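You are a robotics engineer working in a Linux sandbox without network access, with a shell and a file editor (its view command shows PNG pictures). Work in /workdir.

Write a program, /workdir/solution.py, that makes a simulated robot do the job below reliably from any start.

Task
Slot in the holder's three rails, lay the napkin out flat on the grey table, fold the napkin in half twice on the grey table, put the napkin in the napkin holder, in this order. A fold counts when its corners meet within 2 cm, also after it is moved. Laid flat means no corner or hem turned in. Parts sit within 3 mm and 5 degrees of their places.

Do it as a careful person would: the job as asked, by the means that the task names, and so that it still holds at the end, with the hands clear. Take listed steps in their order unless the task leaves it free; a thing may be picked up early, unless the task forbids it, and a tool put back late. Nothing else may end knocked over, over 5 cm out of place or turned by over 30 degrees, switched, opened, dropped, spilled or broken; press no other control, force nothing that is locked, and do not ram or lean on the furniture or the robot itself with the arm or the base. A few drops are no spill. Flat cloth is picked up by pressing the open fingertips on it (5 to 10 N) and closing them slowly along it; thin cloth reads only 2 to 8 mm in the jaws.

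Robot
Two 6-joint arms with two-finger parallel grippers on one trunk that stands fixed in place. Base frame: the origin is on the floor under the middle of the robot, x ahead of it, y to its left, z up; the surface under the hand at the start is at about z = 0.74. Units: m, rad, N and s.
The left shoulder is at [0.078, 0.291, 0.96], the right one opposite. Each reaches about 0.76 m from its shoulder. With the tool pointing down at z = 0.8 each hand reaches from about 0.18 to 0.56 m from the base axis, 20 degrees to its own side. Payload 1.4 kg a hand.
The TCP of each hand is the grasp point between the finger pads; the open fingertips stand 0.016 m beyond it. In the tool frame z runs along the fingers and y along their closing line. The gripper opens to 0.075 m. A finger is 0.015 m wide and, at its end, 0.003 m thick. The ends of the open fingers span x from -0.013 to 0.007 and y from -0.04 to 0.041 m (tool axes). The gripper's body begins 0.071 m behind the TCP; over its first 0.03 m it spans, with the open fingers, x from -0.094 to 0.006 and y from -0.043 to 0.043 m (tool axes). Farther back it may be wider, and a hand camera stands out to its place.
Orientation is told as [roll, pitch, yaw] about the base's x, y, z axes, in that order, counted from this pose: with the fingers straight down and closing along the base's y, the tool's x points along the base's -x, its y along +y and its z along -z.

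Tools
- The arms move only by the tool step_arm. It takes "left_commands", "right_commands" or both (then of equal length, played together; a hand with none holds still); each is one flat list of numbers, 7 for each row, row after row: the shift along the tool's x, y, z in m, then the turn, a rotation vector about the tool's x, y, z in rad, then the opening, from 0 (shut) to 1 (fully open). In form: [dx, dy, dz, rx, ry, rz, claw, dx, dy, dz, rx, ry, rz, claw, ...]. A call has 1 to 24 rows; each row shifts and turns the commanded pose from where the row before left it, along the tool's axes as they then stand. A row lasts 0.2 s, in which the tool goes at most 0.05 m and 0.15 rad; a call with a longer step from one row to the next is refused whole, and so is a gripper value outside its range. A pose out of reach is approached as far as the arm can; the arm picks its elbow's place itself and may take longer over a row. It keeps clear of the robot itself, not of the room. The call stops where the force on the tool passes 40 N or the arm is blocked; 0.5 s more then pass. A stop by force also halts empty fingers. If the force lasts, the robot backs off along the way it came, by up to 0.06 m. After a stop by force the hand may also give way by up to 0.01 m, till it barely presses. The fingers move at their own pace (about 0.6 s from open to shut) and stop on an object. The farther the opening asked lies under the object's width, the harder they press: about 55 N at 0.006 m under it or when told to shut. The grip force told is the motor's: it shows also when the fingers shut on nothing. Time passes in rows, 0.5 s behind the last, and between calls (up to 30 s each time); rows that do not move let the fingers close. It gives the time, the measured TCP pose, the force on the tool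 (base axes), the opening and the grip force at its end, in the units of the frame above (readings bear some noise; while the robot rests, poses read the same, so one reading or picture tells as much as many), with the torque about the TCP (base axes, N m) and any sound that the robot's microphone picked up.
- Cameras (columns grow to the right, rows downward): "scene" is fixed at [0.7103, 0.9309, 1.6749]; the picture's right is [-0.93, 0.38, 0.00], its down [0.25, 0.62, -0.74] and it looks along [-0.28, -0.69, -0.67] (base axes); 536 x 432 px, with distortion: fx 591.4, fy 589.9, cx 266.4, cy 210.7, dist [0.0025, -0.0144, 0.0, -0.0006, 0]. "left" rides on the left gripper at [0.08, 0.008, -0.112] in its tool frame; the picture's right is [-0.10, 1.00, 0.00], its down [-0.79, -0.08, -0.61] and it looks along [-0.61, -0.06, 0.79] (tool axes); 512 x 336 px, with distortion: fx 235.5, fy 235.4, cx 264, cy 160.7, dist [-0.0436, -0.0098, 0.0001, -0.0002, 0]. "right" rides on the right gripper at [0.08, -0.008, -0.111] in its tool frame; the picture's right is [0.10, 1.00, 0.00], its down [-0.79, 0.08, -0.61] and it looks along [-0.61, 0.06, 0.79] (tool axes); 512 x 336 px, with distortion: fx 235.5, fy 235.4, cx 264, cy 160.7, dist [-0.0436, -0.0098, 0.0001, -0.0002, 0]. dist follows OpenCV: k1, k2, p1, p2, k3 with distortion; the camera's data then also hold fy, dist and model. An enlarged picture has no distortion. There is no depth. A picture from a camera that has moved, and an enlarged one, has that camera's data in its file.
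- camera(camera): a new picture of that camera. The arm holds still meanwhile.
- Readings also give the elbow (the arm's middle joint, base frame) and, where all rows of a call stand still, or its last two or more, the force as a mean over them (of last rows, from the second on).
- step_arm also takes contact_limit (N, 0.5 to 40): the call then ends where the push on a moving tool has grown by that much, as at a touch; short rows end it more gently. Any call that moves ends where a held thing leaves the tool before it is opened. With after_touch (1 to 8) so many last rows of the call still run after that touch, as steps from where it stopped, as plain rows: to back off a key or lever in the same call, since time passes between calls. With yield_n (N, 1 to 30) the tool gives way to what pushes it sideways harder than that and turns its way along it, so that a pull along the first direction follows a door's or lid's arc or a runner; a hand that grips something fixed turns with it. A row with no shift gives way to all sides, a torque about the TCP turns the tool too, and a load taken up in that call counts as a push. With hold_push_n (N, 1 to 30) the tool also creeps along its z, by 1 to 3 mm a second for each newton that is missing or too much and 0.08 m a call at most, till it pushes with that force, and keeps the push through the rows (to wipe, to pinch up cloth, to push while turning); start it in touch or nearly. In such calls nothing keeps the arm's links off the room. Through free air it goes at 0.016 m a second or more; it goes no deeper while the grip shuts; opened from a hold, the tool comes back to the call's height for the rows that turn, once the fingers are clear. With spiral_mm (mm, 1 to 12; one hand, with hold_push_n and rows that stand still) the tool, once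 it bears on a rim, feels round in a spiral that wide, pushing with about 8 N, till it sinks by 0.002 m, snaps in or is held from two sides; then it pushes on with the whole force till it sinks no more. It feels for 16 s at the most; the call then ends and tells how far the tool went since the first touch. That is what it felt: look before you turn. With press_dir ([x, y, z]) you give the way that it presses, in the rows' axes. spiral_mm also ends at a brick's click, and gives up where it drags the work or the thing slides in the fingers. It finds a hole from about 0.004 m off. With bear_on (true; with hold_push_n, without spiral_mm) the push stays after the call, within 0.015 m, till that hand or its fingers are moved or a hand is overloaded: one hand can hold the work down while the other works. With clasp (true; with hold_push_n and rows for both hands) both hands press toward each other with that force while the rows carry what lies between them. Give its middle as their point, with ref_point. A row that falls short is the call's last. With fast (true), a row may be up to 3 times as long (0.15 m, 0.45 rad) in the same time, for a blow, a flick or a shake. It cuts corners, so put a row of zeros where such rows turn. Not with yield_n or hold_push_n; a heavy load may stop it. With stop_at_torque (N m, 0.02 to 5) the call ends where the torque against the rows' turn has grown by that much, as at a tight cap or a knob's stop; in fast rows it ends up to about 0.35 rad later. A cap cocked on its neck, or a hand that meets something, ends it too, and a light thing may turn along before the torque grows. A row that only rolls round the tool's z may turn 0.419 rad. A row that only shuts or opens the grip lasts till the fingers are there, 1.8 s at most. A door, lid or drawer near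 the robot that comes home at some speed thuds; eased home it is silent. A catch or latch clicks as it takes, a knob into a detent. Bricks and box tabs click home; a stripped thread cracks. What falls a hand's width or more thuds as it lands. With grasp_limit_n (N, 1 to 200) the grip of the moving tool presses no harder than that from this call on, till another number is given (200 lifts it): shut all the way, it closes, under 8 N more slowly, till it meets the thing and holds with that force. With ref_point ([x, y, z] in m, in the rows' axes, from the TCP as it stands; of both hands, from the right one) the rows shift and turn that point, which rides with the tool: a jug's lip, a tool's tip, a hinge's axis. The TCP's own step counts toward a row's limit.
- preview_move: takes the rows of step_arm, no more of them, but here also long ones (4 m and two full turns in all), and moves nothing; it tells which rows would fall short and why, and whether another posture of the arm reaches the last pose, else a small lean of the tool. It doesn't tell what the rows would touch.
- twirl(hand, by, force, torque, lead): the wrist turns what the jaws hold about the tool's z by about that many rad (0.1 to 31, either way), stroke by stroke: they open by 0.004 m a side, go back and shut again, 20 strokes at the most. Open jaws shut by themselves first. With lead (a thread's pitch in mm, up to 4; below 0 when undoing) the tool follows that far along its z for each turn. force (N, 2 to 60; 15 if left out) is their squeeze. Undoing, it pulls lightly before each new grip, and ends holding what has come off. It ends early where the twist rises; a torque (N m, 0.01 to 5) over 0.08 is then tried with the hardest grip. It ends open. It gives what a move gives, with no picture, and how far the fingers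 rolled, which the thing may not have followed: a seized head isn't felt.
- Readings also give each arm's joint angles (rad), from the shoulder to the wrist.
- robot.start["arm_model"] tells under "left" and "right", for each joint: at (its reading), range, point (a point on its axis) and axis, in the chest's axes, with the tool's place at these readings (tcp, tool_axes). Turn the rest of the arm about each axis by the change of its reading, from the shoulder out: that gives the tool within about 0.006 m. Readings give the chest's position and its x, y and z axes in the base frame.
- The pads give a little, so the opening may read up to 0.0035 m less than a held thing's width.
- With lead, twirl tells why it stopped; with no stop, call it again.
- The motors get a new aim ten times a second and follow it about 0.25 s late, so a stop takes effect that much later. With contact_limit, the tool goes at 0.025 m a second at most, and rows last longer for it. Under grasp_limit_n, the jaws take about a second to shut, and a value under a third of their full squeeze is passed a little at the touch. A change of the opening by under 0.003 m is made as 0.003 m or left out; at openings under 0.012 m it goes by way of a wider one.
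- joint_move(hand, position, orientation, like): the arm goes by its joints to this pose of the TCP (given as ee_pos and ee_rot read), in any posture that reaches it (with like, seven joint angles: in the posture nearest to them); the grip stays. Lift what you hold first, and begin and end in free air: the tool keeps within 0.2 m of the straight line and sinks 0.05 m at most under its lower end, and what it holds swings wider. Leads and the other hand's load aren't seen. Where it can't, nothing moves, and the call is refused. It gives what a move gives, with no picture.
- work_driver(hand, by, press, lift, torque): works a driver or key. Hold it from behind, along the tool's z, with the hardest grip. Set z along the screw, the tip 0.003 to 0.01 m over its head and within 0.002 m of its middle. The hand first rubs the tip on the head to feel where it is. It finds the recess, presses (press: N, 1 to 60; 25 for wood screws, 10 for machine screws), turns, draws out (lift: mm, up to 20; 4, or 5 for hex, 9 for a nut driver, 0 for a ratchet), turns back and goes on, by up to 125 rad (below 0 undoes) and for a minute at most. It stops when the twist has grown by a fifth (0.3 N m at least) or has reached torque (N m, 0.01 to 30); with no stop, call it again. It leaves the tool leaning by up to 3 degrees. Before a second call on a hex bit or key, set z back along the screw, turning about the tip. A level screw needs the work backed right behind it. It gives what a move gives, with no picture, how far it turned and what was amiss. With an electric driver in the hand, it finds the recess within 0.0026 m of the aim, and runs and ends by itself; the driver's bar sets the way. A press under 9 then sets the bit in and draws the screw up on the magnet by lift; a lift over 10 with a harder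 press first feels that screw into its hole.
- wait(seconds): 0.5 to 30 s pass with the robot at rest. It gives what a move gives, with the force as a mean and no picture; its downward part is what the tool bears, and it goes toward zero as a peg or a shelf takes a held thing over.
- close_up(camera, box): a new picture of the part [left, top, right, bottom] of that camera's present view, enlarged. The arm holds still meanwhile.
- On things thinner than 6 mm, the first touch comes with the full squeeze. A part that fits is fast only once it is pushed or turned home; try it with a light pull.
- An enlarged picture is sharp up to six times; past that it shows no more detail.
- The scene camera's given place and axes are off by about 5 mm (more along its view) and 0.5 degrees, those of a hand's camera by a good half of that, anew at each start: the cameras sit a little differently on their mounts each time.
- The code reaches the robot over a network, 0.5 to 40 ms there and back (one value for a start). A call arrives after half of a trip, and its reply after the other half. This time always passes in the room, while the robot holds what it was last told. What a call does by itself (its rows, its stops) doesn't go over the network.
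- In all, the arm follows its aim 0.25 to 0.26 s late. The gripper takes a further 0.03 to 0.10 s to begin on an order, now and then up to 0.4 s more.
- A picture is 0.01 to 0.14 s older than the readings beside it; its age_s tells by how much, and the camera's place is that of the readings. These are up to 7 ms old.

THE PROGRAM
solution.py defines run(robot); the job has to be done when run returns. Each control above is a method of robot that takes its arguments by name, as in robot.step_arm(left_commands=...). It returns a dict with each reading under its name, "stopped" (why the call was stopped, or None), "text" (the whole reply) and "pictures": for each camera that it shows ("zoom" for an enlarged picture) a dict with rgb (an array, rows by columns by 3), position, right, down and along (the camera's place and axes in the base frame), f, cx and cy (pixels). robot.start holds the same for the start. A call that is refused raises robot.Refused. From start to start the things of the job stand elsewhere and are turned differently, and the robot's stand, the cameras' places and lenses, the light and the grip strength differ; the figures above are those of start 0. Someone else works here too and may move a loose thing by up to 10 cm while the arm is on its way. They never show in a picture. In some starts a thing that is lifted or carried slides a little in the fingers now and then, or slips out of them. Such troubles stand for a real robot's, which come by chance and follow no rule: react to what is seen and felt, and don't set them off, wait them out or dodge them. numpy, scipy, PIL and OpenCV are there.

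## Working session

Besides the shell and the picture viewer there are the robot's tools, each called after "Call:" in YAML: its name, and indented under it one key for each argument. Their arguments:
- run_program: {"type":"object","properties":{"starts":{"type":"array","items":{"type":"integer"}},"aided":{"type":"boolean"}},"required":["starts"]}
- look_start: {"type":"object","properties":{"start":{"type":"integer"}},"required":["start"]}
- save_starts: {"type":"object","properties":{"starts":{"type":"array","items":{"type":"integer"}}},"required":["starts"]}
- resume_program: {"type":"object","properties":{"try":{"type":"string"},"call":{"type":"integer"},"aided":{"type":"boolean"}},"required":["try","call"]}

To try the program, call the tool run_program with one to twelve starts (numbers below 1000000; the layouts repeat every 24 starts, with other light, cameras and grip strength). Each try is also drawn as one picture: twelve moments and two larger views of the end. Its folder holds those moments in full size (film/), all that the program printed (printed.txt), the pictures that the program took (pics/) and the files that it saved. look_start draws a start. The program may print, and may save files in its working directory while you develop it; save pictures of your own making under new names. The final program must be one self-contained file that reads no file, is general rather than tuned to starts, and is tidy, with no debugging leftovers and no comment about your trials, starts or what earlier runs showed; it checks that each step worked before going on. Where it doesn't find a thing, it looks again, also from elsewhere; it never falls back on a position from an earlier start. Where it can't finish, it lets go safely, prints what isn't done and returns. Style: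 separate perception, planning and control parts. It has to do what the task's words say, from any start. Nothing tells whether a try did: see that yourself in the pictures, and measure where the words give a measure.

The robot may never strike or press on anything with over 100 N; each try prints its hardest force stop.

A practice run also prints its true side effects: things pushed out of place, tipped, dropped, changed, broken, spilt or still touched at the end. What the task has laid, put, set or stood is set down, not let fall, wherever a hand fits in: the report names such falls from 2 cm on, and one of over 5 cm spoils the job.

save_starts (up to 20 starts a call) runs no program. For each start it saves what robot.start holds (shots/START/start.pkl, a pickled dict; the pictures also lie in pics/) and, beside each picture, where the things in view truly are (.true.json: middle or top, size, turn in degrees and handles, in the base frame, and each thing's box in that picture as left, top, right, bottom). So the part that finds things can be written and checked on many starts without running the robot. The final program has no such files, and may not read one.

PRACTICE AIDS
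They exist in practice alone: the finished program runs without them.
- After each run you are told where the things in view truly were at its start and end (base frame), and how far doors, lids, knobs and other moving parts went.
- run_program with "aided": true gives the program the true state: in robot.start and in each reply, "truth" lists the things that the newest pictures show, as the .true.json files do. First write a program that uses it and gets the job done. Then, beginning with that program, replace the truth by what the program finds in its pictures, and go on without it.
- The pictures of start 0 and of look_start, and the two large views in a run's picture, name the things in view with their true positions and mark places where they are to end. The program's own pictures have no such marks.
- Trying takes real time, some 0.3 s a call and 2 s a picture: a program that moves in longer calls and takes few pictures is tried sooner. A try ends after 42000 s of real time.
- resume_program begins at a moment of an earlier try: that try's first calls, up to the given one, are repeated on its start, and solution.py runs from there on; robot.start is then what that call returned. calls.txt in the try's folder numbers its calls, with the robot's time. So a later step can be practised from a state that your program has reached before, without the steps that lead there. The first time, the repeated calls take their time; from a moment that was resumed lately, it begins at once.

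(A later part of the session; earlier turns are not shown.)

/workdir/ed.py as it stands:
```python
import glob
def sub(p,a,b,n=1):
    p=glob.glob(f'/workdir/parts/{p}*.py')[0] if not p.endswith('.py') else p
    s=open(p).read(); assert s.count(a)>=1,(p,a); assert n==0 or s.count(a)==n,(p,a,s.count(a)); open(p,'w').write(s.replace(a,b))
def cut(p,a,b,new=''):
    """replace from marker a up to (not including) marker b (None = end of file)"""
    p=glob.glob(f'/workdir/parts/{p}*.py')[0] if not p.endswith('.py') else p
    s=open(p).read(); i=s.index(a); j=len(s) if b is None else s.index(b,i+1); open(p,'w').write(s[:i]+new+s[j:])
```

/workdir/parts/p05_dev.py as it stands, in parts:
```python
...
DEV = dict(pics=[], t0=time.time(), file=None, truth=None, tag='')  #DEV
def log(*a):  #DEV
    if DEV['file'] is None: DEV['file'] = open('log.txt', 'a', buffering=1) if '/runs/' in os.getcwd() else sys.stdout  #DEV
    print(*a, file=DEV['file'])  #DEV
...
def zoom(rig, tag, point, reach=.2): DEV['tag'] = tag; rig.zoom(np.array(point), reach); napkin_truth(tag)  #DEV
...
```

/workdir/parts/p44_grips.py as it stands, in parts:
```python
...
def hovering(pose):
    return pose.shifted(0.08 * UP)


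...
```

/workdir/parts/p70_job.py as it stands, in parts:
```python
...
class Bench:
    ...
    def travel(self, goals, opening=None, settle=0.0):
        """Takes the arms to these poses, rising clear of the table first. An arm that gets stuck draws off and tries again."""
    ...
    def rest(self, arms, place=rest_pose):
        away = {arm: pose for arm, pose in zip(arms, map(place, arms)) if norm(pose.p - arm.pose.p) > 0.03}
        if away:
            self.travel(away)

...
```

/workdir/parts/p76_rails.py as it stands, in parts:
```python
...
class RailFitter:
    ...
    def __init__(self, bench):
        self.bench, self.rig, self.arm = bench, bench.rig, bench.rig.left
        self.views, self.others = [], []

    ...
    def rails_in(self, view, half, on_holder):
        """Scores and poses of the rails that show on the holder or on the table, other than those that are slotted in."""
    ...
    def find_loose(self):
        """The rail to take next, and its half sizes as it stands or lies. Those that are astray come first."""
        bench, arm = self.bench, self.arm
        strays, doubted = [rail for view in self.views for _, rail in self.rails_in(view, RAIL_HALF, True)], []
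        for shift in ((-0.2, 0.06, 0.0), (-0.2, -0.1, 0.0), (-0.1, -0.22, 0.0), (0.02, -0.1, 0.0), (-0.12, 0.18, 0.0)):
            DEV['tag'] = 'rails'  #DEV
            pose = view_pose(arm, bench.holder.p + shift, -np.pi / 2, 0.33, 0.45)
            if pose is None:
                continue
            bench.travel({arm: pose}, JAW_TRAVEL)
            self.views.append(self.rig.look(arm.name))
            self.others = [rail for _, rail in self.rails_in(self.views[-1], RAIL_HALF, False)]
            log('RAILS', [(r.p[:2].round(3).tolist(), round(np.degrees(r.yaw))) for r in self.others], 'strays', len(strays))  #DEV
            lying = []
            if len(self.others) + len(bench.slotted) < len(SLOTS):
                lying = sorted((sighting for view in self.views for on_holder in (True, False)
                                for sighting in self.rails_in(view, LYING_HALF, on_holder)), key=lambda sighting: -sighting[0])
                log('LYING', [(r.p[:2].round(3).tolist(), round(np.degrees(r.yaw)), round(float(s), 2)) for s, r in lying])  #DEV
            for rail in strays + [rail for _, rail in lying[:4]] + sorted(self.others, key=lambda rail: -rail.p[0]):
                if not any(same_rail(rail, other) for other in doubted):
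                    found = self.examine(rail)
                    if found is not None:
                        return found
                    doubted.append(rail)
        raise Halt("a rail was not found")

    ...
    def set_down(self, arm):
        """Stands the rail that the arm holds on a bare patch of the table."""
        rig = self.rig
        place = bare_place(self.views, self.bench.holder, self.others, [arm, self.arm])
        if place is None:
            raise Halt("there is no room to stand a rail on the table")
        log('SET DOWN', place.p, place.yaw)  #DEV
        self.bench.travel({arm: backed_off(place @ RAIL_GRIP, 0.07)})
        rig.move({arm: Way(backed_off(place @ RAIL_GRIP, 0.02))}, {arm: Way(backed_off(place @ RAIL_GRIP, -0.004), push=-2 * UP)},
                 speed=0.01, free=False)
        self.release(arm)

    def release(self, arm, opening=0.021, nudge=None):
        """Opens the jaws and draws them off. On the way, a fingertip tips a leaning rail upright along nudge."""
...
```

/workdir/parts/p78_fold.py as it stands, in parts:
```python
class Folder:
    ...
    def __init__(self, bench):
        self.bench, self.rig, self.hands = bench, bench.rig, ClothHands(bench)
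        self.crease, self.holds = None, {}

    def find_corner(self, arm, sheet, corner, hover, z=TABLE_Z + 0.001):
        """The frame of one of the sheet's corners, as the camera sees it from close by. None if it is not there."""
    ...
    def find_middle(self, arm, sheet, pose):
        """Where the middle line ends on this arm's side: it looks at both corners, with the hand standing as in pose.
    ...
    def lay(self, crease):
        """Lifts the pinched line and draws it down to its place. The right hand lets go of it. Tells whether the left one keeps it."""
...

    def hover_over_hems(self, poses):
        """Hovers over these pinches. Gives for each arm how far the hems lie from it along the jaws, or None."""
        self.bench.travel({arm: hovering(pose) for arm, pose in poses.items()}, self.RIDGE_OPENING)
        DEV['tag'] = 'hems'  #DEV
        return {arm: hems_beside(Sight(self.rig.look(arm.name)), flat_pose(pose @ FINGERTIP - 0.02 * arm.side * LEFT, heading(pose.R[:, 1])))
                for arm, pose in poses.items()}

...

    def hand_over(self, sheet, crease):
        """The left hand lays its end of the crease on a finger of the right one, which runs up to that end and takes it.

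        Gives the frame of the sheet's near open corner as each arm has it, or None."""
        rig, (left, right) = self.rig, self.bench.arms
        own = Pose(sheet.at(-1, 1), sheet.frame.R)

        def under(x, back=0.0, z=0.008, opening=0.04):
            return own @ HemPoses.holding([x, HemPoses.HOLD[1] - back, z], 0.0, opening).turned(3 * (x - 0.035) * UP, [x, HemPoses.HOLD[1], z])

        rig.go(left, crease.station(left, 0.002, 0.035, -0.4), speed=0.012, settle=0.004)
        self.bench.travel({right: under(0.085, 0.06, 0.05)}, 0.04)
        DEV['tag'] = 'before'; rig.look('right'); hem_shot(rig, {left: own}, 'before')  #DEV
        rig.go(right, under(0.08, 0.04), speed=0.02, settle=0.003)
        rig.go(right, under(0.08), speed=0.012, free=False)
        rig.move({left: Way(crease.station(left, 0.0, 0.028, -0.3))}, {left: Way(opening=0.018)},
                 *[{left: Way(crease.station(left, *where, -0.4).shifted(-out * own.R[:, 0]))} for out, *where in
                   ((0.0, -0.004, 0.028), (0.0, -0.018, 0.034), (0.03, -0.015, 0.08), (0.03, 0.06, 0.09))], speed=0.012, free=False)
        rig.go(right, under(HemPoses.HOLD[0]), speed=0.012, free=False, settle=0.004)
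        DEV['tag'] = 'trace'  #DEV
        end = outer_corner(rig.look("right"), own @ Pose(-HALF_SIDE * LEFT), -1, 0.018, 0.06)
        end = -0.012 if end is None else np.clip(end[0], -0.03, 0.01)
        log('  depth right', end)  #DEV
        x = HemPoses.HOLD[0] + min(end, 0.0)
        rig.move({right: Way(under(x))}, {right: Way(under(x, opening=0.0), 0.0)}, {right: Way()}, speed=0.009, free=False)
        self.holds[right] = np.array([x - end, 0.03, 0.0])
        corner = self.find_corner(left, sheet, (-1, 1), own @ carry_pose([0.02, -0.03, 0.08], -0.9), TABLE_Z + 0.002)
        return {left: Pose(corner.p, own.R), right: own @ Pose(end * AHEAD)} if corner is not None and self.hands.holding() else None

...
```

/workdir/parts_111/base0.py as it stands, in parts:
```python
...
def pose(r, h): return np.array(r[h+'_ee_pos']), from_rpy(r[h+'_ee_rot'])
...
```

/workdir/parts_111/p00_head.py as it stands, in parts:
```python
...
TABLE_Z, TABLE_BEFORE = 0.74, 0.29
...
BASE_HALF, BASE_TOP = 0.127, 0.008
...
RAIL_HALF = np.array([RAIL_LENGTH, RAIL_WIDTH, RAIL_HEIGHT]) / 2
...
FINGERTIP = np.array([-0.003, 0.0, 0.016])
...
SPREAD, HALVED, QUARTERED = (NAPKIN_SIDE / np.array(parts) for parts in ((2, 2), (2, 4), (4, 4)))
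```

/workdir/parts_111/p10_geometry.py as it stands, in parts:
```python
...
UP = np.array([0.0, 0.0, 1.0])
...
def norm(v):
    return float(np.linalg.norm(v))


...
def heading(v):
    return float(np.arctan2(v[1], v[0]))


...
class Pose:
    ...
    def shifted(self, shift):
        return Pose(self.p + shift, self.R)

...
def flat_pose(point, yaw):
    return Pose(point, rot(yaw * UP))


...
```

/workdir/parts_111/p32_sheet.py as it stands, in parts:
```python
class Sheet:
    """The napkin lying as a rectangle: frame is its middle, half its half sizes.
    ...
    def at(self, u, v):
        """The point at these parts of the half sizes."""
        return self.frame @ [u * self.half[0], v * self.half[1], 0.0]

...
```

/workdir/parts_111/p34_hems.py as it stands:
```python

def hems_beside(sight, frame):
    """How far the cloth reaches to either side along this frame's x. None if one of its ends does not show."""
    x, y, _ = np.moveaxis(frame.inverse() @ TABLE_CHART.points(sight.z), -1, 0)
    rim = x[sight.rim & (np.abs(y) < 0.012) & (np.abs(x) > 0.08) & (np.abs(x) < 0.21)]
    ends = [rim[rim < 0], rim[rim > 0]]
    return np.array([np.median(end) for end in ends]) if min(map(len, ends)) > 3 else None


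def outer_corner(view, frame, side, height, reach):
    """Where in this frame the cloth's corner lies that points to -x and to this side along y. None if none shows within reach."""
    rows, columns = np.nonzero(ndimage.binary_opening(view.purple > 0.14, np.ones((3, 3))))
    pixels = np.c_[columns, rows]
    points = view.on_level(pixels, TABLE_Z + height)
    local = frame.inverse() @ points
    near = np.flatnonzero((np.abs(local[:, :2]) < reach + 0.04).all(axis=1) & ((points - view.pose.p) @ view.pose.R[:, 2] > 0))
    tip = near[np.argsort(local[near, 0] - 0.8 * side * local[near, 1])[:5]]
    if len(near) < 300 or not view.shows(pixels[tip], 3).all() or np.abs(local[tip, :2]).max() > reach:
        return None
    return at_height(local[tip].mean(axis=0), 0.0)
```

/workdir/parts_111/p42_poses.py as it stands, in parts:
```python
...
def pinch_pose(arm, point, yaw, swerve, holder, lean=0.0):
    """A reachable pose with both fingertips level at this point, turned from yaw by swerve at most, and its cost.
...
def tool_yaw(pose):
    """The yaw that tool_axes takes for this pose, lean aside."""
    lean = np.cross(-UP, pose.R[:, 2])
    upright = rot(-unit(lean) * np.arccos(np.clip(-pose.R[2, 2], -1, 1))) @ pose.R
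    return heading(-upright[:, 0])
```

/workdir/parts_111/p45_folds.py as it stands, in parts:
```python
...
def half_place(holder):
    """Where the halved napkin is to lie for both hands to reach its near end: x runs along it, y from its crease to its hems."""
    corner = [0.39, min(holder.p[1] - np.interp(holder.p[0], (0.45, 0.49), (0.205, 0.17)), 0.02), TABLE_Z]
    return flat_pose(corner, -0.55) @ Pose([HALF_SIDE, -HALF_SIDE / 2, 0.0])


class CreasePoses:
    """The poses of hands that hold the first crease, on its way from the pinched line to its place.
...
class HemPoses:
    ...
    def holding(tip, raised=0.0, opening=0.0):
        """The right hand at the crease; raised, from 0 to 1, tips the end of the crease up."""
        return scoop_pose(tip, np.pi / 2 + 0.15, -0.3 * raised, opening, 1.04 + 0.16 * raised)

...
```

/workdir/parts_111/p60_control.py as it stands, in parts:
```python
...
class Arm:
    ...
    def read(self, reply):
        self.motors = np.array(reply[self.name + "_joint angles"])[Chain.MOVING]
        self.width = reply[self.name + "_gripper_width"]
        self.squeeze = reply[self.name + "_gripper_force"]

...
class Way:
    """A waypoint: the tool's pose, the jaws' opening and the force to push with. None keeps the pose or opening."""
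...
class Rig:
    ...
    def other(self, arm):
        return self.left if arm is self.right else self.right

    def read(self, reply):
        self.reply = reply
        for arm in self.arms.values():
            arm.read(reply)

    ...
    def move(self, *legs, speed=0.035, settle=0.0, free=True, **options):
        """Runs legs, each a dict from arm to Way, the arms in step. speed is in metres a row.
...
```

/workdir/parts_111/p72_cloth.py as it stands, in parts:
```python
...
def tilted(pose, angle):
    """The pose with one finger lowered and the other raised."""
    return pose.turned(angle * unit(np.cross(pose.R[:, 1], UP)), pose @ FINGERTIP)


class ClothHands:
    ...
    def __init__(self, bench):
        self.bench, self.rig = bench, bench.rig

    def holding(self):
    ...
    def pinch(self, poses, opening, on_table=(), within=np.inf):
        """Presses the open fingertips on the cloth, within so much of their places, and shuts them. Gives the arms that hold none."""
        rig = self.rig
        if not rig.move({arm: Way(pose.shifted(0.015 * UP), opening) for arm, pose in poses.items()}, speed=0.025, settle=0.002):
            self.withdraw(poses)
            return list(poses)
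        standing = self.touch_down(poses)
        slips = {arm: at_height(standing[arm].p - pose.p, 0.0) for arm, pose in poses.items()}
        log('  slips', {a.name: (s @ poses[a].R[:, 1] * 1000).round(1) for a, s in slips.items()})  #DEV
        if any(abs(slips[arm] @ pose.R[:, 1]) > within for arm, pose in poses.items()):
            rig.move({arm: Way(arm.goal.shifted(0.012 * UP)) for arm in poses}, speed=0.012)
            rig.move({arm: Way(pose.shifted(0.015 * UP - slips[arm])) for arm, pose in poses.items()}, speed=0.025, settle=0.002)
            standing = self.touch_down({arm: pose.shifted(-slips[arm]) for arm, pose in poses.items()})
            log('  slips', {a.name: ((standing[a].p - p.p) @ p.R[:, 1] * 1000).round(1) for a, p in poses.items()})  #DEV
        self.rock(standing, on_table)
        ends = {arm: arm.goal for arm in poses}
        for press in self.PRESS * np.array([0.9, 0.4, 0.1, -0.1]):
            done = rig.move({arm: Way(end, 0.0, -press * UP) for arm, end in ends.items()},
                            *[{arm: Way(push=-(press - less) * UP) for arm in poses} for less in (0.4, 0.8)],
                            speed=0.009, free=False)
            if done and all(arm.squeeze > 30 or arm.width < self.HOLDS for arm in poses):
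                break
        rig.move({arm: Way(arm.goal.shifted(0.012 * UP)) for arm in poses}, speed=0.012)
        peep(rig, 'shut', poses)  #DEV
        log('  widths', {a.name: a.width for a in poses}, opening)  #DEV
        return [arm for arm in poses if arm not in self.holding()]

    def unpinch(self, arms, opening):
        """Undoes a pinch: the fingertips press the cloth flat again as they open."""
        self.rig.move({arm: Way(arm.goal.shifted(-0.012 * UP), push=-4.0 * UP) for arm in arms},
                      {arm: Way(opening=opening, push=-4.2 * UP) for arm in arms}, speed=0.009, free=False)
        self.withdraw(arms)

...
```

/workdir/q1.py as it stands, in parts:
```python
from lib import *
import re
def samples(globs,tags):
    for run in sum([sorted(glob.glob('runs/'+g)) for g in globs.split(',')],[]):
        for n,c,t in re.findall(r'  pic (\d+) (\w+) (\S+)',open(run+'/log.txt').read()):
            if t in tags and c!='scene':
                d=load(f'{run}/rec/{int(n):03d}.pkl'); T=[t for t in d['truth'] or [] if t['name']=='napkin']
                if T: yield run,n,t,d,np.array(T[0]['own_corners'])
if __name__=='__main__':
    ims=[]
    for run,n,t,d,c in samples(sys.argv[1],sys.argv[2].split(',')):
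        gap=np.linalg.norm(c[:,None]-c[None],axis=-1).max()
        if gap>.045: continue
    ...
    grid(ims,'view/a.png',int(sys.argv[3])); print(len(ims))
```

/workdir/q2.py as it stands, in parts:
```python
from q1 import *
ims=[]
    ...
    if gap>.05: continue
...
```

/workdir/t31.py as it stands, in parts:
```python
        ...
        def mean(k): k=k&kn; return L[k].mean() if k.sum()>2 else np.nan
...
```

```bash
cd /workdir && cp -r parts parts_113 && python - <<'E'
from ed import *
sub('p76',"self.views, self.others = [], []","self.views, self.others, self.parked = [], [], []")
sub('p76',"""        strays, doubted = [rail for view in self.views for _, rail in self.rails_in(view, RAIL_HALF, True)], []
""","""        strays = self.parked + [rail for view in self.views for _, rail in self.rails_in(view, RAIL_HALF, True)]
        self.parked, doubted = [], []
""")
sub('p76',"""                 speed=0.01, free=False)
        self.release(arm)
""","""                 speed=0.01, free=False)
        self.release(arm)
        self.parked = [place]
""")
cut('p78',"    def hover_over_hems","    def hand_over",'''    def ridge_pose(self, arm, sheet):
        """The pinch at this arm's end of the middle line, or None."""
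        bench, inset = self.bench, -self.INSET * arm.side * sheet.frame.R[:, 1]
        outside = pinch_pose(arm, sheet.at(0, arm.side) + inset, heading(inset), 0.0, bench.holder)[0]
        bench.rest([] if self.hands.holding() else [self.rig.other(arm)])
        middle = None if outside is None else self.find_middle(arm, sheet, outside)
        if middle is None:
            return None
        return pinch_pose(arm, middle + inset, sheet.frame.yaw - np.pi / 2, 0.0, bench.holder, 0.25 - 0.05 * arm.side)[0]

    def pinch_ridge(self, sheet):
        """Pinches up both ends of the middle line. Tells whether both hands hold it in a single pleat."""
        for _ in range(3):
            poses = {arm: self.ridge_pose(arm, sheet) for arm in self.bench.arms if arm not in self.hands.holding()}
            log('FOLD', {a.name: p and (p @ FINGERTIP).round(3).tolist() + [round(tool_yaw(p), 2), round(float(np.arccos(-p.R[2, 2])), 2), round(self.tilts[a], 3)] for a, p in poses.items()})  #DEV
            if None in poses.values():
                break
            self.bench.travel({arm: hovering(pose) for arm, pose in poses.items()}, self.RIDGE_OPENING)
            for arm in self.hands.pinch({arm: tilted(pose, self.tilts[arm]) for arm, pose in poses.items()}, self.RIDGE_OPENING, within=0.0025):
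                self.tilts[arm] += np.clip(4 * self.hands.drifts.get(arm, 0.0), -0.015, 0.015)
            for arm in [arm for arm in self.hands.holding() if arm.width > 0.004]:
                self.hands.unpinch([arm], self.RIDGE_OPENING)
            if len(self.hands.holding()) == 2:
                return True
        for arm in self.hands.holding():
            self.hands.unpinch([arm], self.RIDGE_OPENING)
        return False

    def halve(self, sheet):
        """Pinches up the middle line, lifts that, and lays both halves down behind it."""
        if not self.pinch_ridge(sheet):
            return None
        zoom(self.rig, 'z-pinched', sheet.frame.p)  #DEV
        place = half_place(self.bench.holder)
        self.crease = CreasePoses(*self.bench.arms, place)
        return Sheet(place, HALVED) if self.lay(self.crease) else None

''')
sub('p78',"        self.crease, self.holds = None, {}\n","        self.crease, self.holds = None, {}\n        self.tilts = {self.rig.left: 0.002, self.rig.right: -0.02}\n")
cut('p34',"def hems_beside","def outer_corner")
sub('p72',"        self.bench, self.rig = bench, bench.rig\n","        self.bench, self.rig, self.drifts = bench, bench.rig, {}\n")
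sub('p72',"""        ends = {arm: arm.goal for arm in poses}
""","""        ends, tips = {arm: arm.goal for arm in poses}, {arm: arm.tip for arm in poses}
""")
sub('p72',"""                break
        rig.move({arm: Way(arm.goal.shifted(0.012 * UP)) for arm in poses}, speed=0.012)
        peep""","""                break
        self.drifts = {arm: (arm.tip - tip) @ arm.pose.R[:, 1] for arm, tip in tips.items()}
        rig.move({arm: Way(arm.goal.shifted(0.012 * UP)) for arm in poses}, speed=0.012)
        peep""")
sub('p72',"{a.name: a.width for a in poses}, opening)","{a.name: a.width for a in poses}, opening, 'drifts', [round(1000 * float(d), 1) for d in self.drifts.values()])")
sub('p72','''and shuts them. Gives the arms that hold none."""''','''and shuts them. Gives the arms that hold none.

        drifts then tells how far each hand was drawn toward the finger that bore harder."""''')
E
cat exp.py | head -50; python q2.py '104*,109*,11[0-2]*' s-table-top,s-holder-top 5 0,20
```

```text
@guarded
def run(robot):
    robot=Counted(robot); DEV['limit']=1500; DEV['truth']=robot.start.get('truth')
    b=Bench(robot); b.find_holder(); sheet=Spreader(b).lay_flat(); F=Folder(b); H=F.hands; rig=b.rig
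    def ends(arm):
        DEV['tag']='t'; rig.look('scene'); c=corners_true(); e=c[np.argsort(arm.side*c[:,1])[2:]]; return e[np.argsort(e[:,0])]
    for arm in (rig.right,rig.left):
        sheet=b.see_sheet(sheet.frame,SPREAD); sheet=Sheet(sheet.frame,SPREAD)
        inset=-F.INSET*arm.side*sheet.frame.R[:,1]
        outside=pinch_pose(arm,sheet.at(0,arm.side)+inset,heading(inset),0.0,b.holder)[0]
        b.rest([rig.other(arm)]); middle=F.find_middle(arm,sheet,outside); e=ends(arm); off=at_height(middle-e.mean(0),0)
        log('EXP off',arm.name,(off*1000).round(),e.mean(0))
        T=[(t,0,.3,8,.045) for t in (0,-.02,.02,-.04,.04,-.06)]
        if arm is rig.right: T+=[(t,0,.3,14,.045) for t in (0,-.03,.03)]+[(t,0,0.,8,.045) for t in (0,-.03,.03)]+[(-.015,d,.3,8,.045) for d in (-.005,.005)]
        for tilt,dx,lean,press,op in T:
            along=unit(at_height(e[1]-e[0],0)); across=np.cross(UP,along)
            pose=pinch_pose(arm,at_height(e.mean(0),TABLE_Z)+off+dx*along-F.INSET*arm.side*across,heading(along)-np.pi/2,0.,b.holder,lean-.1*(arm.side>0))[0]
            if pose is None: log('EXP none'); continue
            pose=tilted(pose,tilt); H.PRESS=press
            if norm(arm.tip-pose.p)>.08: b.travel({arm:hovering(pose)},op)
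            rig.go(arm,pose.shifted(.015*UP),op,speed=.025,settle=.002)
            st=H.touch_down({arm:pose}); H.rock(st); t0=np.degrees(arm.pose.R[2,1]); p0=arm.tip
            rig.move({arm:Way(arm.goal,op-.018,-.9*press*UP)},{arm:Way(push=-.85*press*UP)},speed=.009,free=False)
            e1=ends(arm); log('EXP',arm.name[0],f'tilt {tilt:+.2f} dx {dx*1000:.0f} lean {lean} F {press} read {t0:+.1f}>{np.degrees(arm.pose.R[2,1]):+.1f} slip {(p0-pose@FINGERTIP)@along*1000:+.0f} move {(arm.tip-p0)@along*1000:+.0f} z {(p0[2]-TABLE_Z)*1000:.0f} ->',((e1-e)@along*1000).round())
            rig.move({arm:Way(opening=op,push=-.9*press*UP)},{arm:Way(push=-.85*press*UP)},speed=.009,free=False)
            arm.stay(); rig.go(arm,arm.goal.shifted(.02*UP)); e=ends(arm)
    b.rest(b.arms)
51
```

View /workdir/view/a.png

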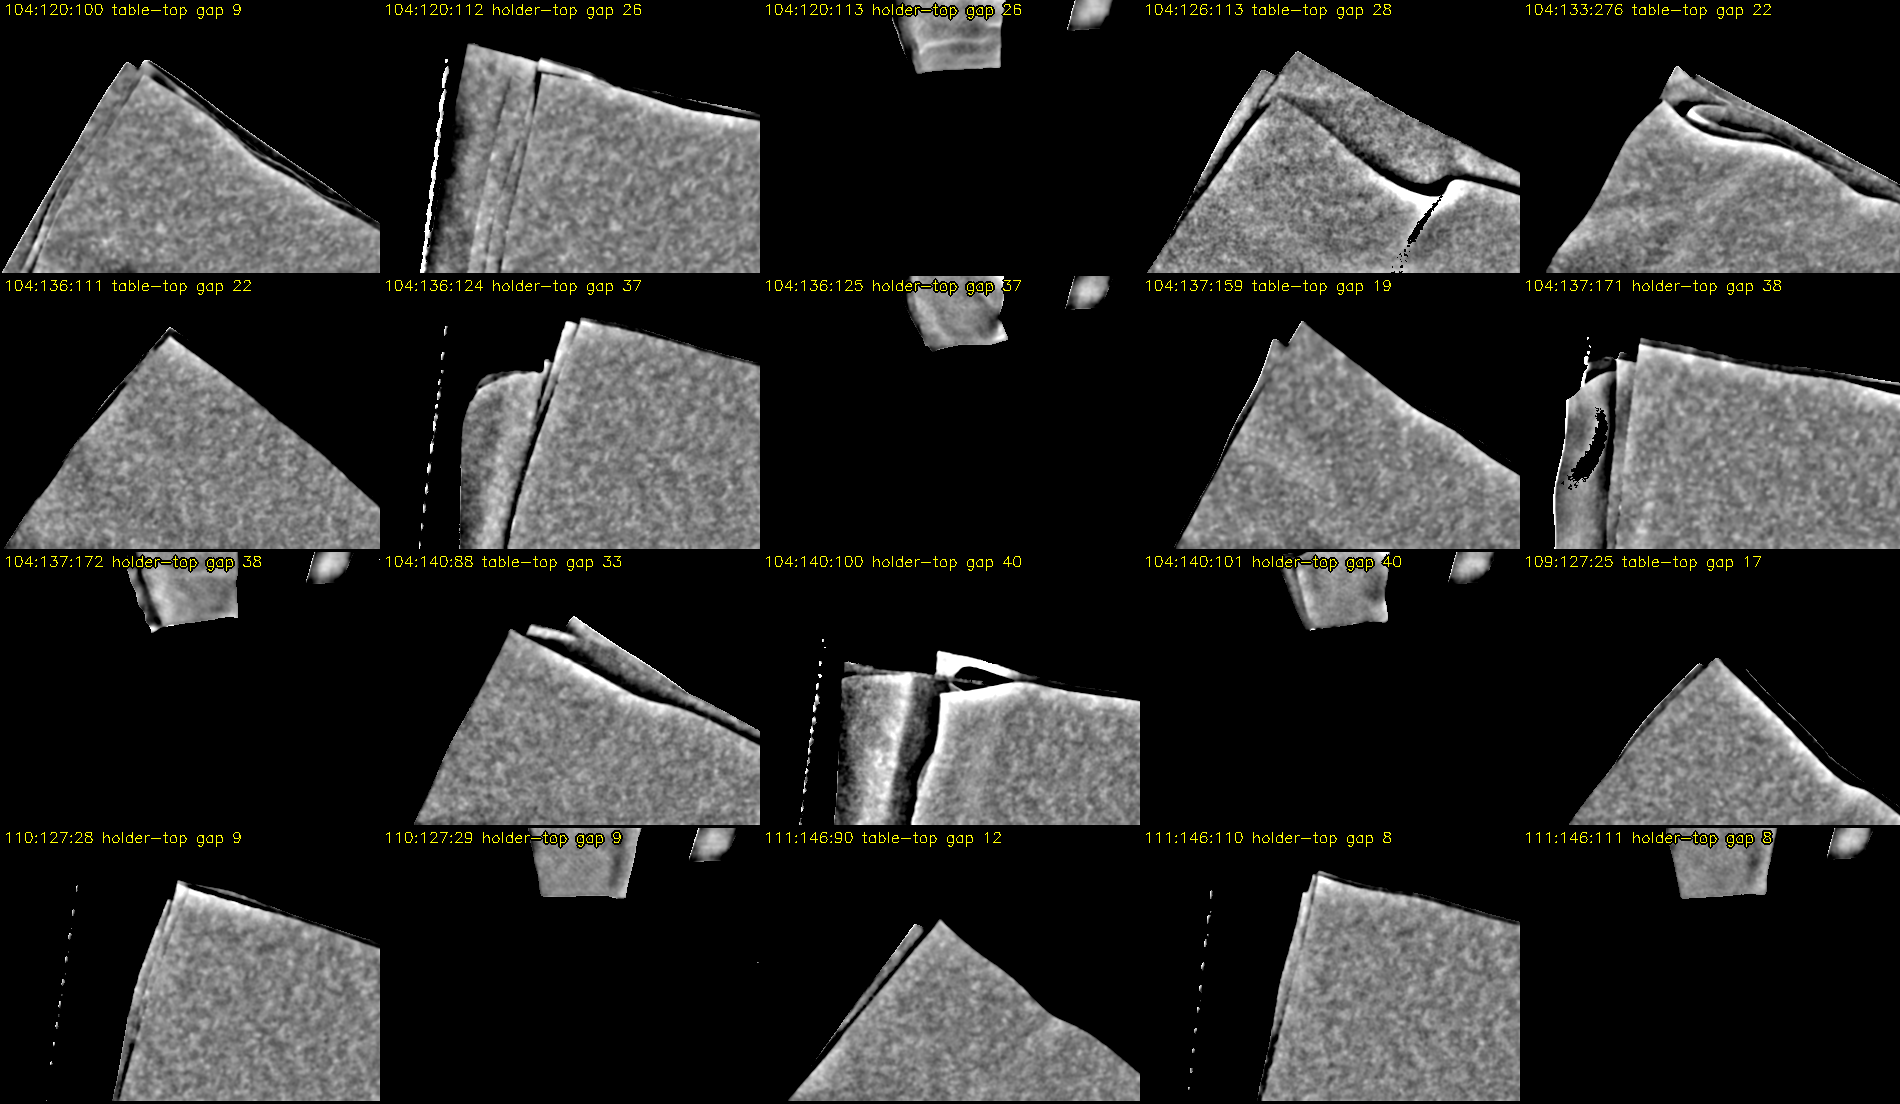

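```bash
cd /workdir && sed -n 1,125p parts/p20* && grep -n "def zoom" -A14 parts/p60* && grep -n "def view_pose" -A22 parts/p42*
```

```text
# =============================================================================
# Perception: pictures and colours
# =============================================================================

class View:
    """A picture with its camera model. grey is the table's colour in that camera."""

    def __init__(self, picture, grey=None):
        self.rgb = picture["rgb"]
        axes = np.array([picture["right"], picture["down"], picture["along"]], float).T
        self.pose = Pose(picture["position"], Rotation.from_matrix(axes).as_matrix())
        self.focal = np.array([picture["f"], picture.get("fy", picture["f"])], float)
        self.centre = np.array([picture["cx"], picture["cy"]], float)
        self.dist = np.array(picture.get("dist", np.zeros(5)), float)
        self.size = np.array(self.rgb.shape[1::-1])
        level = max(np.percentile(self.rgb[..., 1], 75), 1.0) if grey is None else np.exp(grey[2])
        logs = np.log(cv2.GaussianBlur(self.rgb.astype(np.float32), (0, 0), 0.6 if level > 80 else 0.9) + np.float32(0.05 * level))
        red, blue = logs[..., 0] - logs[..., 1], logs[..., 2] - logs[..., 1]
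        self.light = logs[..., 1]
        self.grey = self.table_colour(red, blue) if grey is None else grey
        self.red, self.blue = red - np.float32(self.grey[0]), blue - np.float32(self.grey[1])
        self.light = self.light - np.float32(self.grey[2])
        self.hidden = np.zeros(self.light.shape, bool)

    def mark_fingers(self, tool, width):
        """Marks what the gripper that carries the camera hides."""
        parts = [[[0.018, y, z] for y in np.linspace(-0.052, 0.052, 5) for z in (-0.067, -0.1)]]
        parts += [[[x, side * (width / 2 + y), z] for x, y, z in FINGER_SHAPE] for side in (-1, 1)]
        self.mark_hulls(tool, [parts[0], parts[1] + parts[2]] if width < 0.02 else parts, 0.022)

    def mark_hulls(self, frame, parts, margin):
        """Marks what the hulls of these sets of points in a frame hide, and margin rad round them."""
        mask = np.zeros(self.light.shape, np.uint8)
        for part in parts:
            points = frame @ part
            points = points[self.faces(points, 0.3)]
            if len(points) > 2:
                cv2.fillConvexPoly(mask, cv2.convexHull(self.project(points).astype(np.int32)), 1)
        width = 2 * int(margin * self.focal[0]) + 1
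        self.hidden |= cv2.dilate(mask, cv2.getStructuringElement(cv2.MORPH_ELLIPSE, (width, width))) > 0

    def mark_balls(self, balls):
        """Marks what balls, rows of x, y, z and radius, may hide."""
        mask = self.hidden.astype(np.uint8)
        for centre, radius in zip(balls[:, :3], balls[:, 3] + 0.018):
            if self.faces(centre, 0.5):
                depth = (centre - self.pose.p) @ self.pose.R[:, 2]
                cv2.circle(mask, tuple(int(v) for v in self.project(centre)), int(self.focal[0] * radius / depth), 1, -1)
        self.hidden = mask > 0

    def table_colour(self, red, blue):
        """The commonest colour where the table in front of the robot must lie."""
        x, y = np.meshgrid(np.linspace(0.28, 0.72, 45), np.linspace(-0.55, 0.55, 110))
        pixels = self.project(np.c_[x.ravel(), y.ravel(), np.full(x.size, TABLE_Z)])
        u, v = np.round(pixels[self.shows(pixels)]).astype(int).T
        colours = np.c_[red[v, u], blue[v, u], self.light[v, u]]
        bright = np.percentile(self.light, 75)
        colours = colours[(np.abs(colours[:, :2]).max(axis=1) < 0.25) & (colours[:, 2] > bright - 0.5)
                          & (self.rgb[v, u].max(axis=1) < 245)]
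        if len(colours) < 20:
            return np.array([0.0, 0.0, bright])
        trials = colours[::max(1, len(colours) // 150)]
        near = np.abs(trials[:, None, :2] - colours[None, :, :2]).max(axis=2) < 0.02
        return np.median(colours[near[near.sum(axis=1).argmax()]], axis=0)

    def placed(self, pose):
        """The same picture, taken to be seen from another camera pose."""
        other = copy.copy(self)
        other.pose = pose
        return other

    def faces(self, points, cosine):
        """Which points lie within a cone round the camera's axis."""
        return (points - self.pose.p) @ self.pose.R[:, 2] > cosine * np.linalg.norm(points - self.pose.p, axis=-1)

    def project(self, points):
        local = (np.asarray(points, float) - self.pose.p) @ self.pose.R
        x, y = (local[..., i] / np.maximum(local[..., 2], 1e-4) for i in (0, 1))
        k1, k2, p1, p2 = self.dist[:4]
        r2 = np.minimum(x * x + y * y, 2.2)
        scale = 1 + k1 * r2 + k2 * r2 * r2
        bent = np.stack([x * scale + 2 * p1 * x * y + p2 * (r2 + 2 * x * x),
                         y * scale + 2 * p2 * x * y + p1 * (r2 + 2 * y * y)], axis=-1)
        return np.clip(bent * self.focal + self.centre, -1e4, 1e4)

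    def rays(self, pixels):
        bent = (np.asarray(pixels, float) - self.centre) / self.focal
        straight = bent
        for _ in range(6):
            r2 = (straight ** 2).sum(axis=-1, keepdims=True)
            straight = bent / (1 + self.dist[0] * r2 + self.dist[1] * r2 * r2)
        return np.concatenate([straight, np.ones_like(straight[..., :1])], axis=-1) @ self.pose.R.T

    def on_level(self, pixels, z):
        rays = self.rays(pixels)
        return self.pose.p + rays * ((z - self.pose.p[2]) / np.minimum(rays[..., 2:], -1e-3))

    def shows(self, pixels, margin=1):
        return ((pixels >= margin) & (pixels <= self.size - 1 - margin)).all(axis=-1)

    def sample(self, image, pixels):
        """Values of an image of this view at the pixels; 0 outside."""
        pixels = np.asarray(pixels, np.float32)
        grid = pixels if pixels.ndim == 3 else pixels.reshape(-1, 1, 2)
        values = cv2.remap(image.astype(np.float32, copy=False), grid, None, cv2.INTER_LINEAR)
        return values.reshape(pixels.shape[:-1])

    @property
    def purple(self):
        return np.minimum(self.red, self.blue * 1.3)

    @property
    def gold(self):
        return np.maximum(-self.blue - 0.5 * np.maximum(self.red, 0), 0) * (self.red > -0.08)

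    @property
    def brass(self):
        """High on a rail's top, whether that shows gold or glares white."""
        return self.gold + self.light

    @property
    def glitter(self):
        return cv2.GaussianBlur(np.abs(self.light - cv2.GaussianBlur(self.light, (0, 0), 1.6)), (0, 0), 1.2)
134:    def zoom(self, point, reach, camera="scene", view=None):
135-        """An enlarged picture of the level square that reaches so far round the point. A hand's camera needs its present view."""
136-        view = view or self.scene
137-        pixels = view.project(box_corners(point, (reach, reach, 0.0)))
138-        low = np.clip(pixels.min(axis=0), 0, view.size - 41)
139-        return self.look(camera, np.r_[low, np.clip(pixels.max(axis=0), low + 40, view.size - 1)])
140-
141-    def move(self, *legs, speed=0.035, settle=0.0, free=True, **options):
142-        """Runs legs, each a dict from arm to Way, the arms in step. speed is in metres a row.
143-
144-        With settle, it corrects the end till it is that near. A move in free air that falls short
145-        is tried once more. Tells whether it ran to its end."""
146-        tracks = {arm: [] for arm in self.arms.values() if any(arm in leg for leg in legs)}
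147-        for number, leg in enumerate(legs):
148-            count = max(self.rows_for(arm, way, speed) for arm, way in leg.items())
95:def view_pose(arm, target, yaw, height, slant=0.31):
96-    """A reachable pose from which the arm's camera, about so high, sees the target clear of the fingers."""
97-    sight = unit([-0.3, 0.0, 0.95])
98-    for back in np.arange(0.0, 0.4, 0.03):
99-        for lift in (height, height - 0.03, height - 0.06):
100-            eye = target + lift * (UP - slant * direction(yaw)) - back * outward(arm, target)
101-            eye[0] = max(eye[0], NEAREST_X)
102-            axes = tool_axes(yaw)
103-            turn = np.cross(axes @ sight, unit(target - eye))
104-            axes = rot(unit(turn) * np.arcsin(norm(turn))) @ axes
105-            pose = Pose(eye - axes @ arm.mount.p, axes)
106-            q, reached = arm.chain.solve(pose)
107-            if reached and pose.p[0] > NEAREST_X and pose.p[2] > TABLE_Z + 0.1 and arm.chain.off_stand(q) > 0.02:
108-                return pose
109-    return None
110-
111-
112-def rest_pose(arm, swing=0.0):
113-    """A pose out of the way, with the arm swung so much farther to its side."""
114-    return carry_pose([0.29 + 0.1 * swing ** 2, 0.42 * arm.side, 0.94 - 0.025 * swing], 0.0).turned(swing * arm.side * UP, arm.chain.base)
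115-
116-
117-def out_of_sight(arm, eye, points):
```

```bash
cd /workdir && python q2.py '11[12]*' s-holder-low,s-table-low 5 0,25
```

```text
30
```

View /workdir/view/a.png

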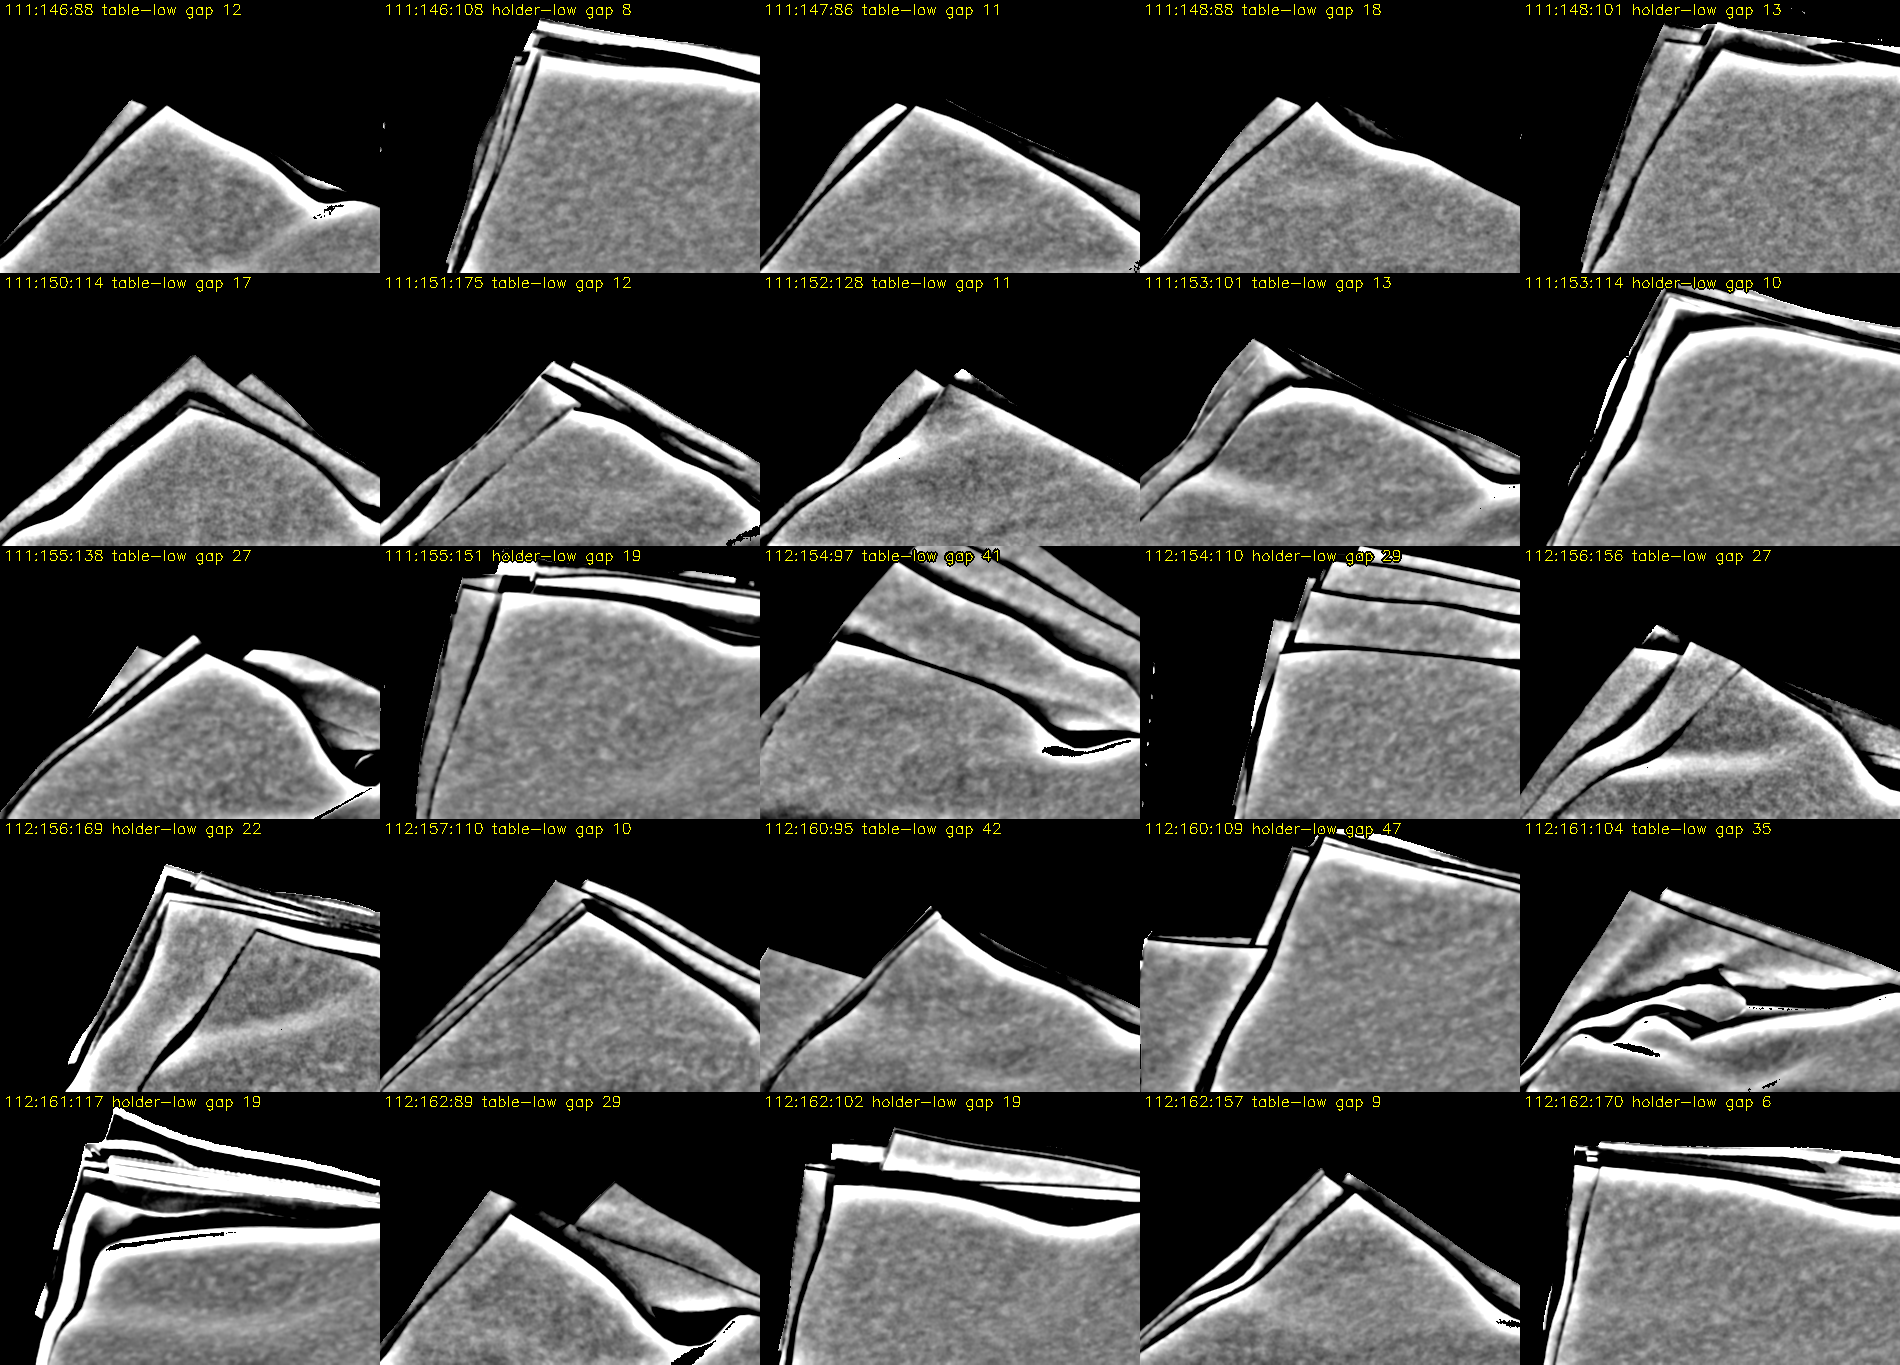

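```bash
cd /workdir && cat > q3.py <<'E'
from q1 import *
def axes_of(t,d,c):
    T=[x for x in d['truth'] if x['name']=='napkin'][0]
    if 'holder' in t: return -np.pi/2
    return None
if __name__=='__main__':
  for run,n,t,d,c in samples('104*,109*,11[0-2]*',['s-holder-low','s-table-low']):
    gap=np.linalg.norm(c[:,None]-c[None],axis=-1).max()
    if gap>.06: continue
    T=[x for x in d['truth'] if x['name']=='napkin'][0]
    yaw=-np.pi/2 if 'holder' in t else np.pi
    if 'table' in t:
        yaw=float(re.search(r'place \[.*?\] (\S+)',open(run+'/log.txt').read().split(f'  pic {n} ')[1]).group(1))
    L=(c-c.mean(0))@flat_pose([0,0,0],yaw).R*[1,-1,1]; L[:,2]=c[:,2]-TABLE_Z-BASE_TOP*('holder' in t); L=L[np.argsort(-L[:,2])]*1000; L[:,:2]-=L[0,:2]
    vis=[0]+[i for i in range(1,4) if not any((L[j,:2]>L[i,:2]-1).all() for j in range(4) if j!=i)]
    V=L[vis,:2]; est=np.linalg.norm(V[:,None]-V[None],axis=-1).max()
    print(run[5:].replace('_start',':'),n,t[2],f'{gap*1000:.0f} xy {np.linalg.norm(L[:,None,:2]-L[None,:,:2],axis=-1).max():.0f} ideal {est:.0f}',L.round().astype(int).tolist())
  print(T)
E
python q3.py
```

```text
104:120 98 t 9 xy 8 ideal 7 [[0, 0, 6], [3, 2, 3], [1, 3, 1], [7, -2, 1]]
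104:120 110 h 26 xy 25 ideal 25 [[0, 0, 6], [1, 3, 3], [9, -4, 2], [25, 3, 1]]
104:126 111 t 28 xy 28 ideal 28 [[0, 0, 3], [19, 4, 3], [22, 17, 1], [27, 6, 1]]
104:133 274 t 22 xy 21 ideal 11 [[0, 0, 8], [-19, 10, 4], [-5, 10, 1], [2, 9, 1]]
104:136 109 t 22 xy 22 ideal 12 [[0, 0, 5], [-19, -4, 2], [2, -10, 1], [1, 2, 1]]
104:136 122 h 37 xy 37 ideal 37 [[0, 0, 8], [-28, 24, 3], [-20, 10, 1], [-24, 23, 1]]
104:137 157 t 19 xy 19 ideal 11 [[0, 0, 2], [-3, -2, 2], [3, -10, 1], [-14, -1, 1]]
104:137 169 h 38 xy 22 ideal 22 [[0, 0, 35], [-2, 3, 21], [-12, 6, 5], [-18, 12, 4]]
104:140 86 t 33 xy 33 ideal 20 [[0, 0, 8], [4, -5, 6], [-29, 3, 3], [-11, 9, 1]]
104:140 98 h 40 xy 36 ideal 31 [[0, 0, 26], [31, -7, 9], [-5, -3, 3], [31, -4, 1]]
109:127 23 t 17 xy 17 ideal 17 [[0, 0, 4], [5, -1, 3], [-7, 1, 1], [8, -8, 1]]
110:127 26 h 9 xy 9 ideal 8 [[0, 0, 5], [4, 0, 4], [-1, 0, 1], [6, -5, 1]]
111:146 88 t 12 xy 12 ideal 9 [[0, 0, 6], [-4, 0, 2], [-5, -3, 1], [4, -8, 1]]
111:146 108 h 8 xy 7 ideal 7 [[0, 0, 5], [0, -3, 1], [4, -6, 1], [2, -1, 1]]
111:147 86 t 11 xy 11 ideal 11 [[0, 0, 4], [-1, -1, 3], [3, -4, 2], [-7, 2, 1]]
111:148 88 t 18 xy 18 ideal 9 [[0, 0, 5], [-3, 1, 3], [6, -6, 2], [-10, 0, 1]]
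111:148 101 h 13 xy 12 ideal 12 [[0, 0, 9], [10, -6, 3], [1, 0, 2], [0, -4, 1]]
111:150 114 t 17 xy 16 ideal 16 [[0, 0, 6], [0, 1, 5], [-10, 12, 1], [5, 9, 1]]
111:151 175 t 12 xy 10 ideal 10 [[0, 0, 7], [10, 0, 3], [6, 5, 1], [9, 3, 1]]
111:152 128 t 11 xy 11 ideal 11 [[0, 0, 2], [-9, 2, 2], [-2, 0, 1], [-10, 6, 1]]
111:153 101 t 13 xy 9 ideal 9 [[0, 0, 10], [6, 0, 2], [5, 0, 1], [9, -1, 1]]
111:153 114 h 10 xy 4 ideal 0 [[0, 0, 10], [4, 2, 3], [4, 2, 2], [3, 2, 1]]
111:155 138 t 27 xy 27 ideal 27 [[0, 0, 8], [-11, 5, 4], [2, -2, 2], [9, -13, 1]]
111:155 151 h 19 xy 19 ideal 19 [[0, 0, 6], [-7, 1, 2], [7, -4, 1], [8, -11, 1]]
112:154 97 t 41 xy 41 ideal 41 [[0, 0, 6], [-1, 21, 3], [-12, 39, 1], [-3, 29, 1]]
112:154 110 h 29 xy 28 ideal 28 [[0, 0, 7], [-5, 15, 3], [-13, 25, 1], [-9, 21, 1]]
112:156 156 t 27 xy 27 ideal 27 [[0, 0, 6], [-10, 7, 5], [-25, 9, 3], [-3, 4, 1]]
112:156 169 h 22 xy 22 ideal 7 [[0, 0, 5], [-20, -6, 4], [1, 1, 4], [-6, 3, 1]]
112:157 110 t 10 xy 9 ideal 9 [[0, 0, 5], [2, -1, 2], [3, 3, 1], [9, -1, 1]]
112:160 95 t 42 xy 41 ideal 41 [[0, 0, 4], [0, 0, 3], [24, -34, 1], [1, -1, 1]]
112:160 109 h 47 xy 47 ideal 47 [[0, 0, 2], [0, 1, 1], [31, -34, 1], [5, -5, 1]]
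112:161 104 t 35 xy 22 ideal 15 [[0, 0, 33], [-7, 2, 28], [15, 2, 1], [9, 7, 1]]
112:161 117 h 19 xy 7 ideal 7 [[0, 0, 19], [7, 0, 7], [7, 1, 1], [2, 3, 1]]
112:162 89 t 29 xy 29 ideal 29 [[0, 0, 5], [-15, 4, 2], [-16, 19, 1], [6, 0, 1]]
112:162 102 h 19 xy 19 ideal 19 [[0, 0, 6], [-1, -2, 2], [-11, 10, 1], [5, -1, 1]]
112:162 157 t 9 xy 8 ideal 0 [[0, 0, 5], [7, -2, 2], [1, 0, 1], [8, -2, 1]]
112:162 170 h 6 xy 6 ideal 6 [[0, 0, 4], [6, -1, 2], [3, 0, 1], [5, -2, 1]]
112:163 160 t 22 xy 22 ideal 22 [[0, 0, 14], [4, -2, 14], [18, -12, 10], [17, -4, 1]]
112:164 100 t 20 xy 20 ideal 20 [[0, 0, 9], [0, 8, 1], [17, -4, 1], [3, 1, 1]]
112:164 113 h 17 xy 16 ideal 16 [[0, 0, 4], [4, 5, 1], [16, -4, 1], [15, -3, 1]]
112:165 90 t 15 xy 13 ideal 13 [[0, 0, 8], [-1, -1, 2], [-12, 7, 1], [-1, 3, 1]]
112:165 104 h 25 xy 25 ideal 19 [[0, 0, 6], [-24, 7, 1], [-18, 7, 1], [-1, 0, 1]]
{'name': 'napkin', 'centre': [0.526, 0.143, 0.751], 'corners': [[0.445, 0.063, 0.754], [0.606, 0.049, 0.749], [0.616, 0.217, 0.753], [0.459, 0.236, 0.749]], 'top_z': 0.767, 'own_corners': [[0.445, 0.063, 0.754], [0.438, 0.087, 0.749], [0.438, 0.081, 0.749], [0.445, 0.064, 0.749]], 'lies_open': 0.27}
```

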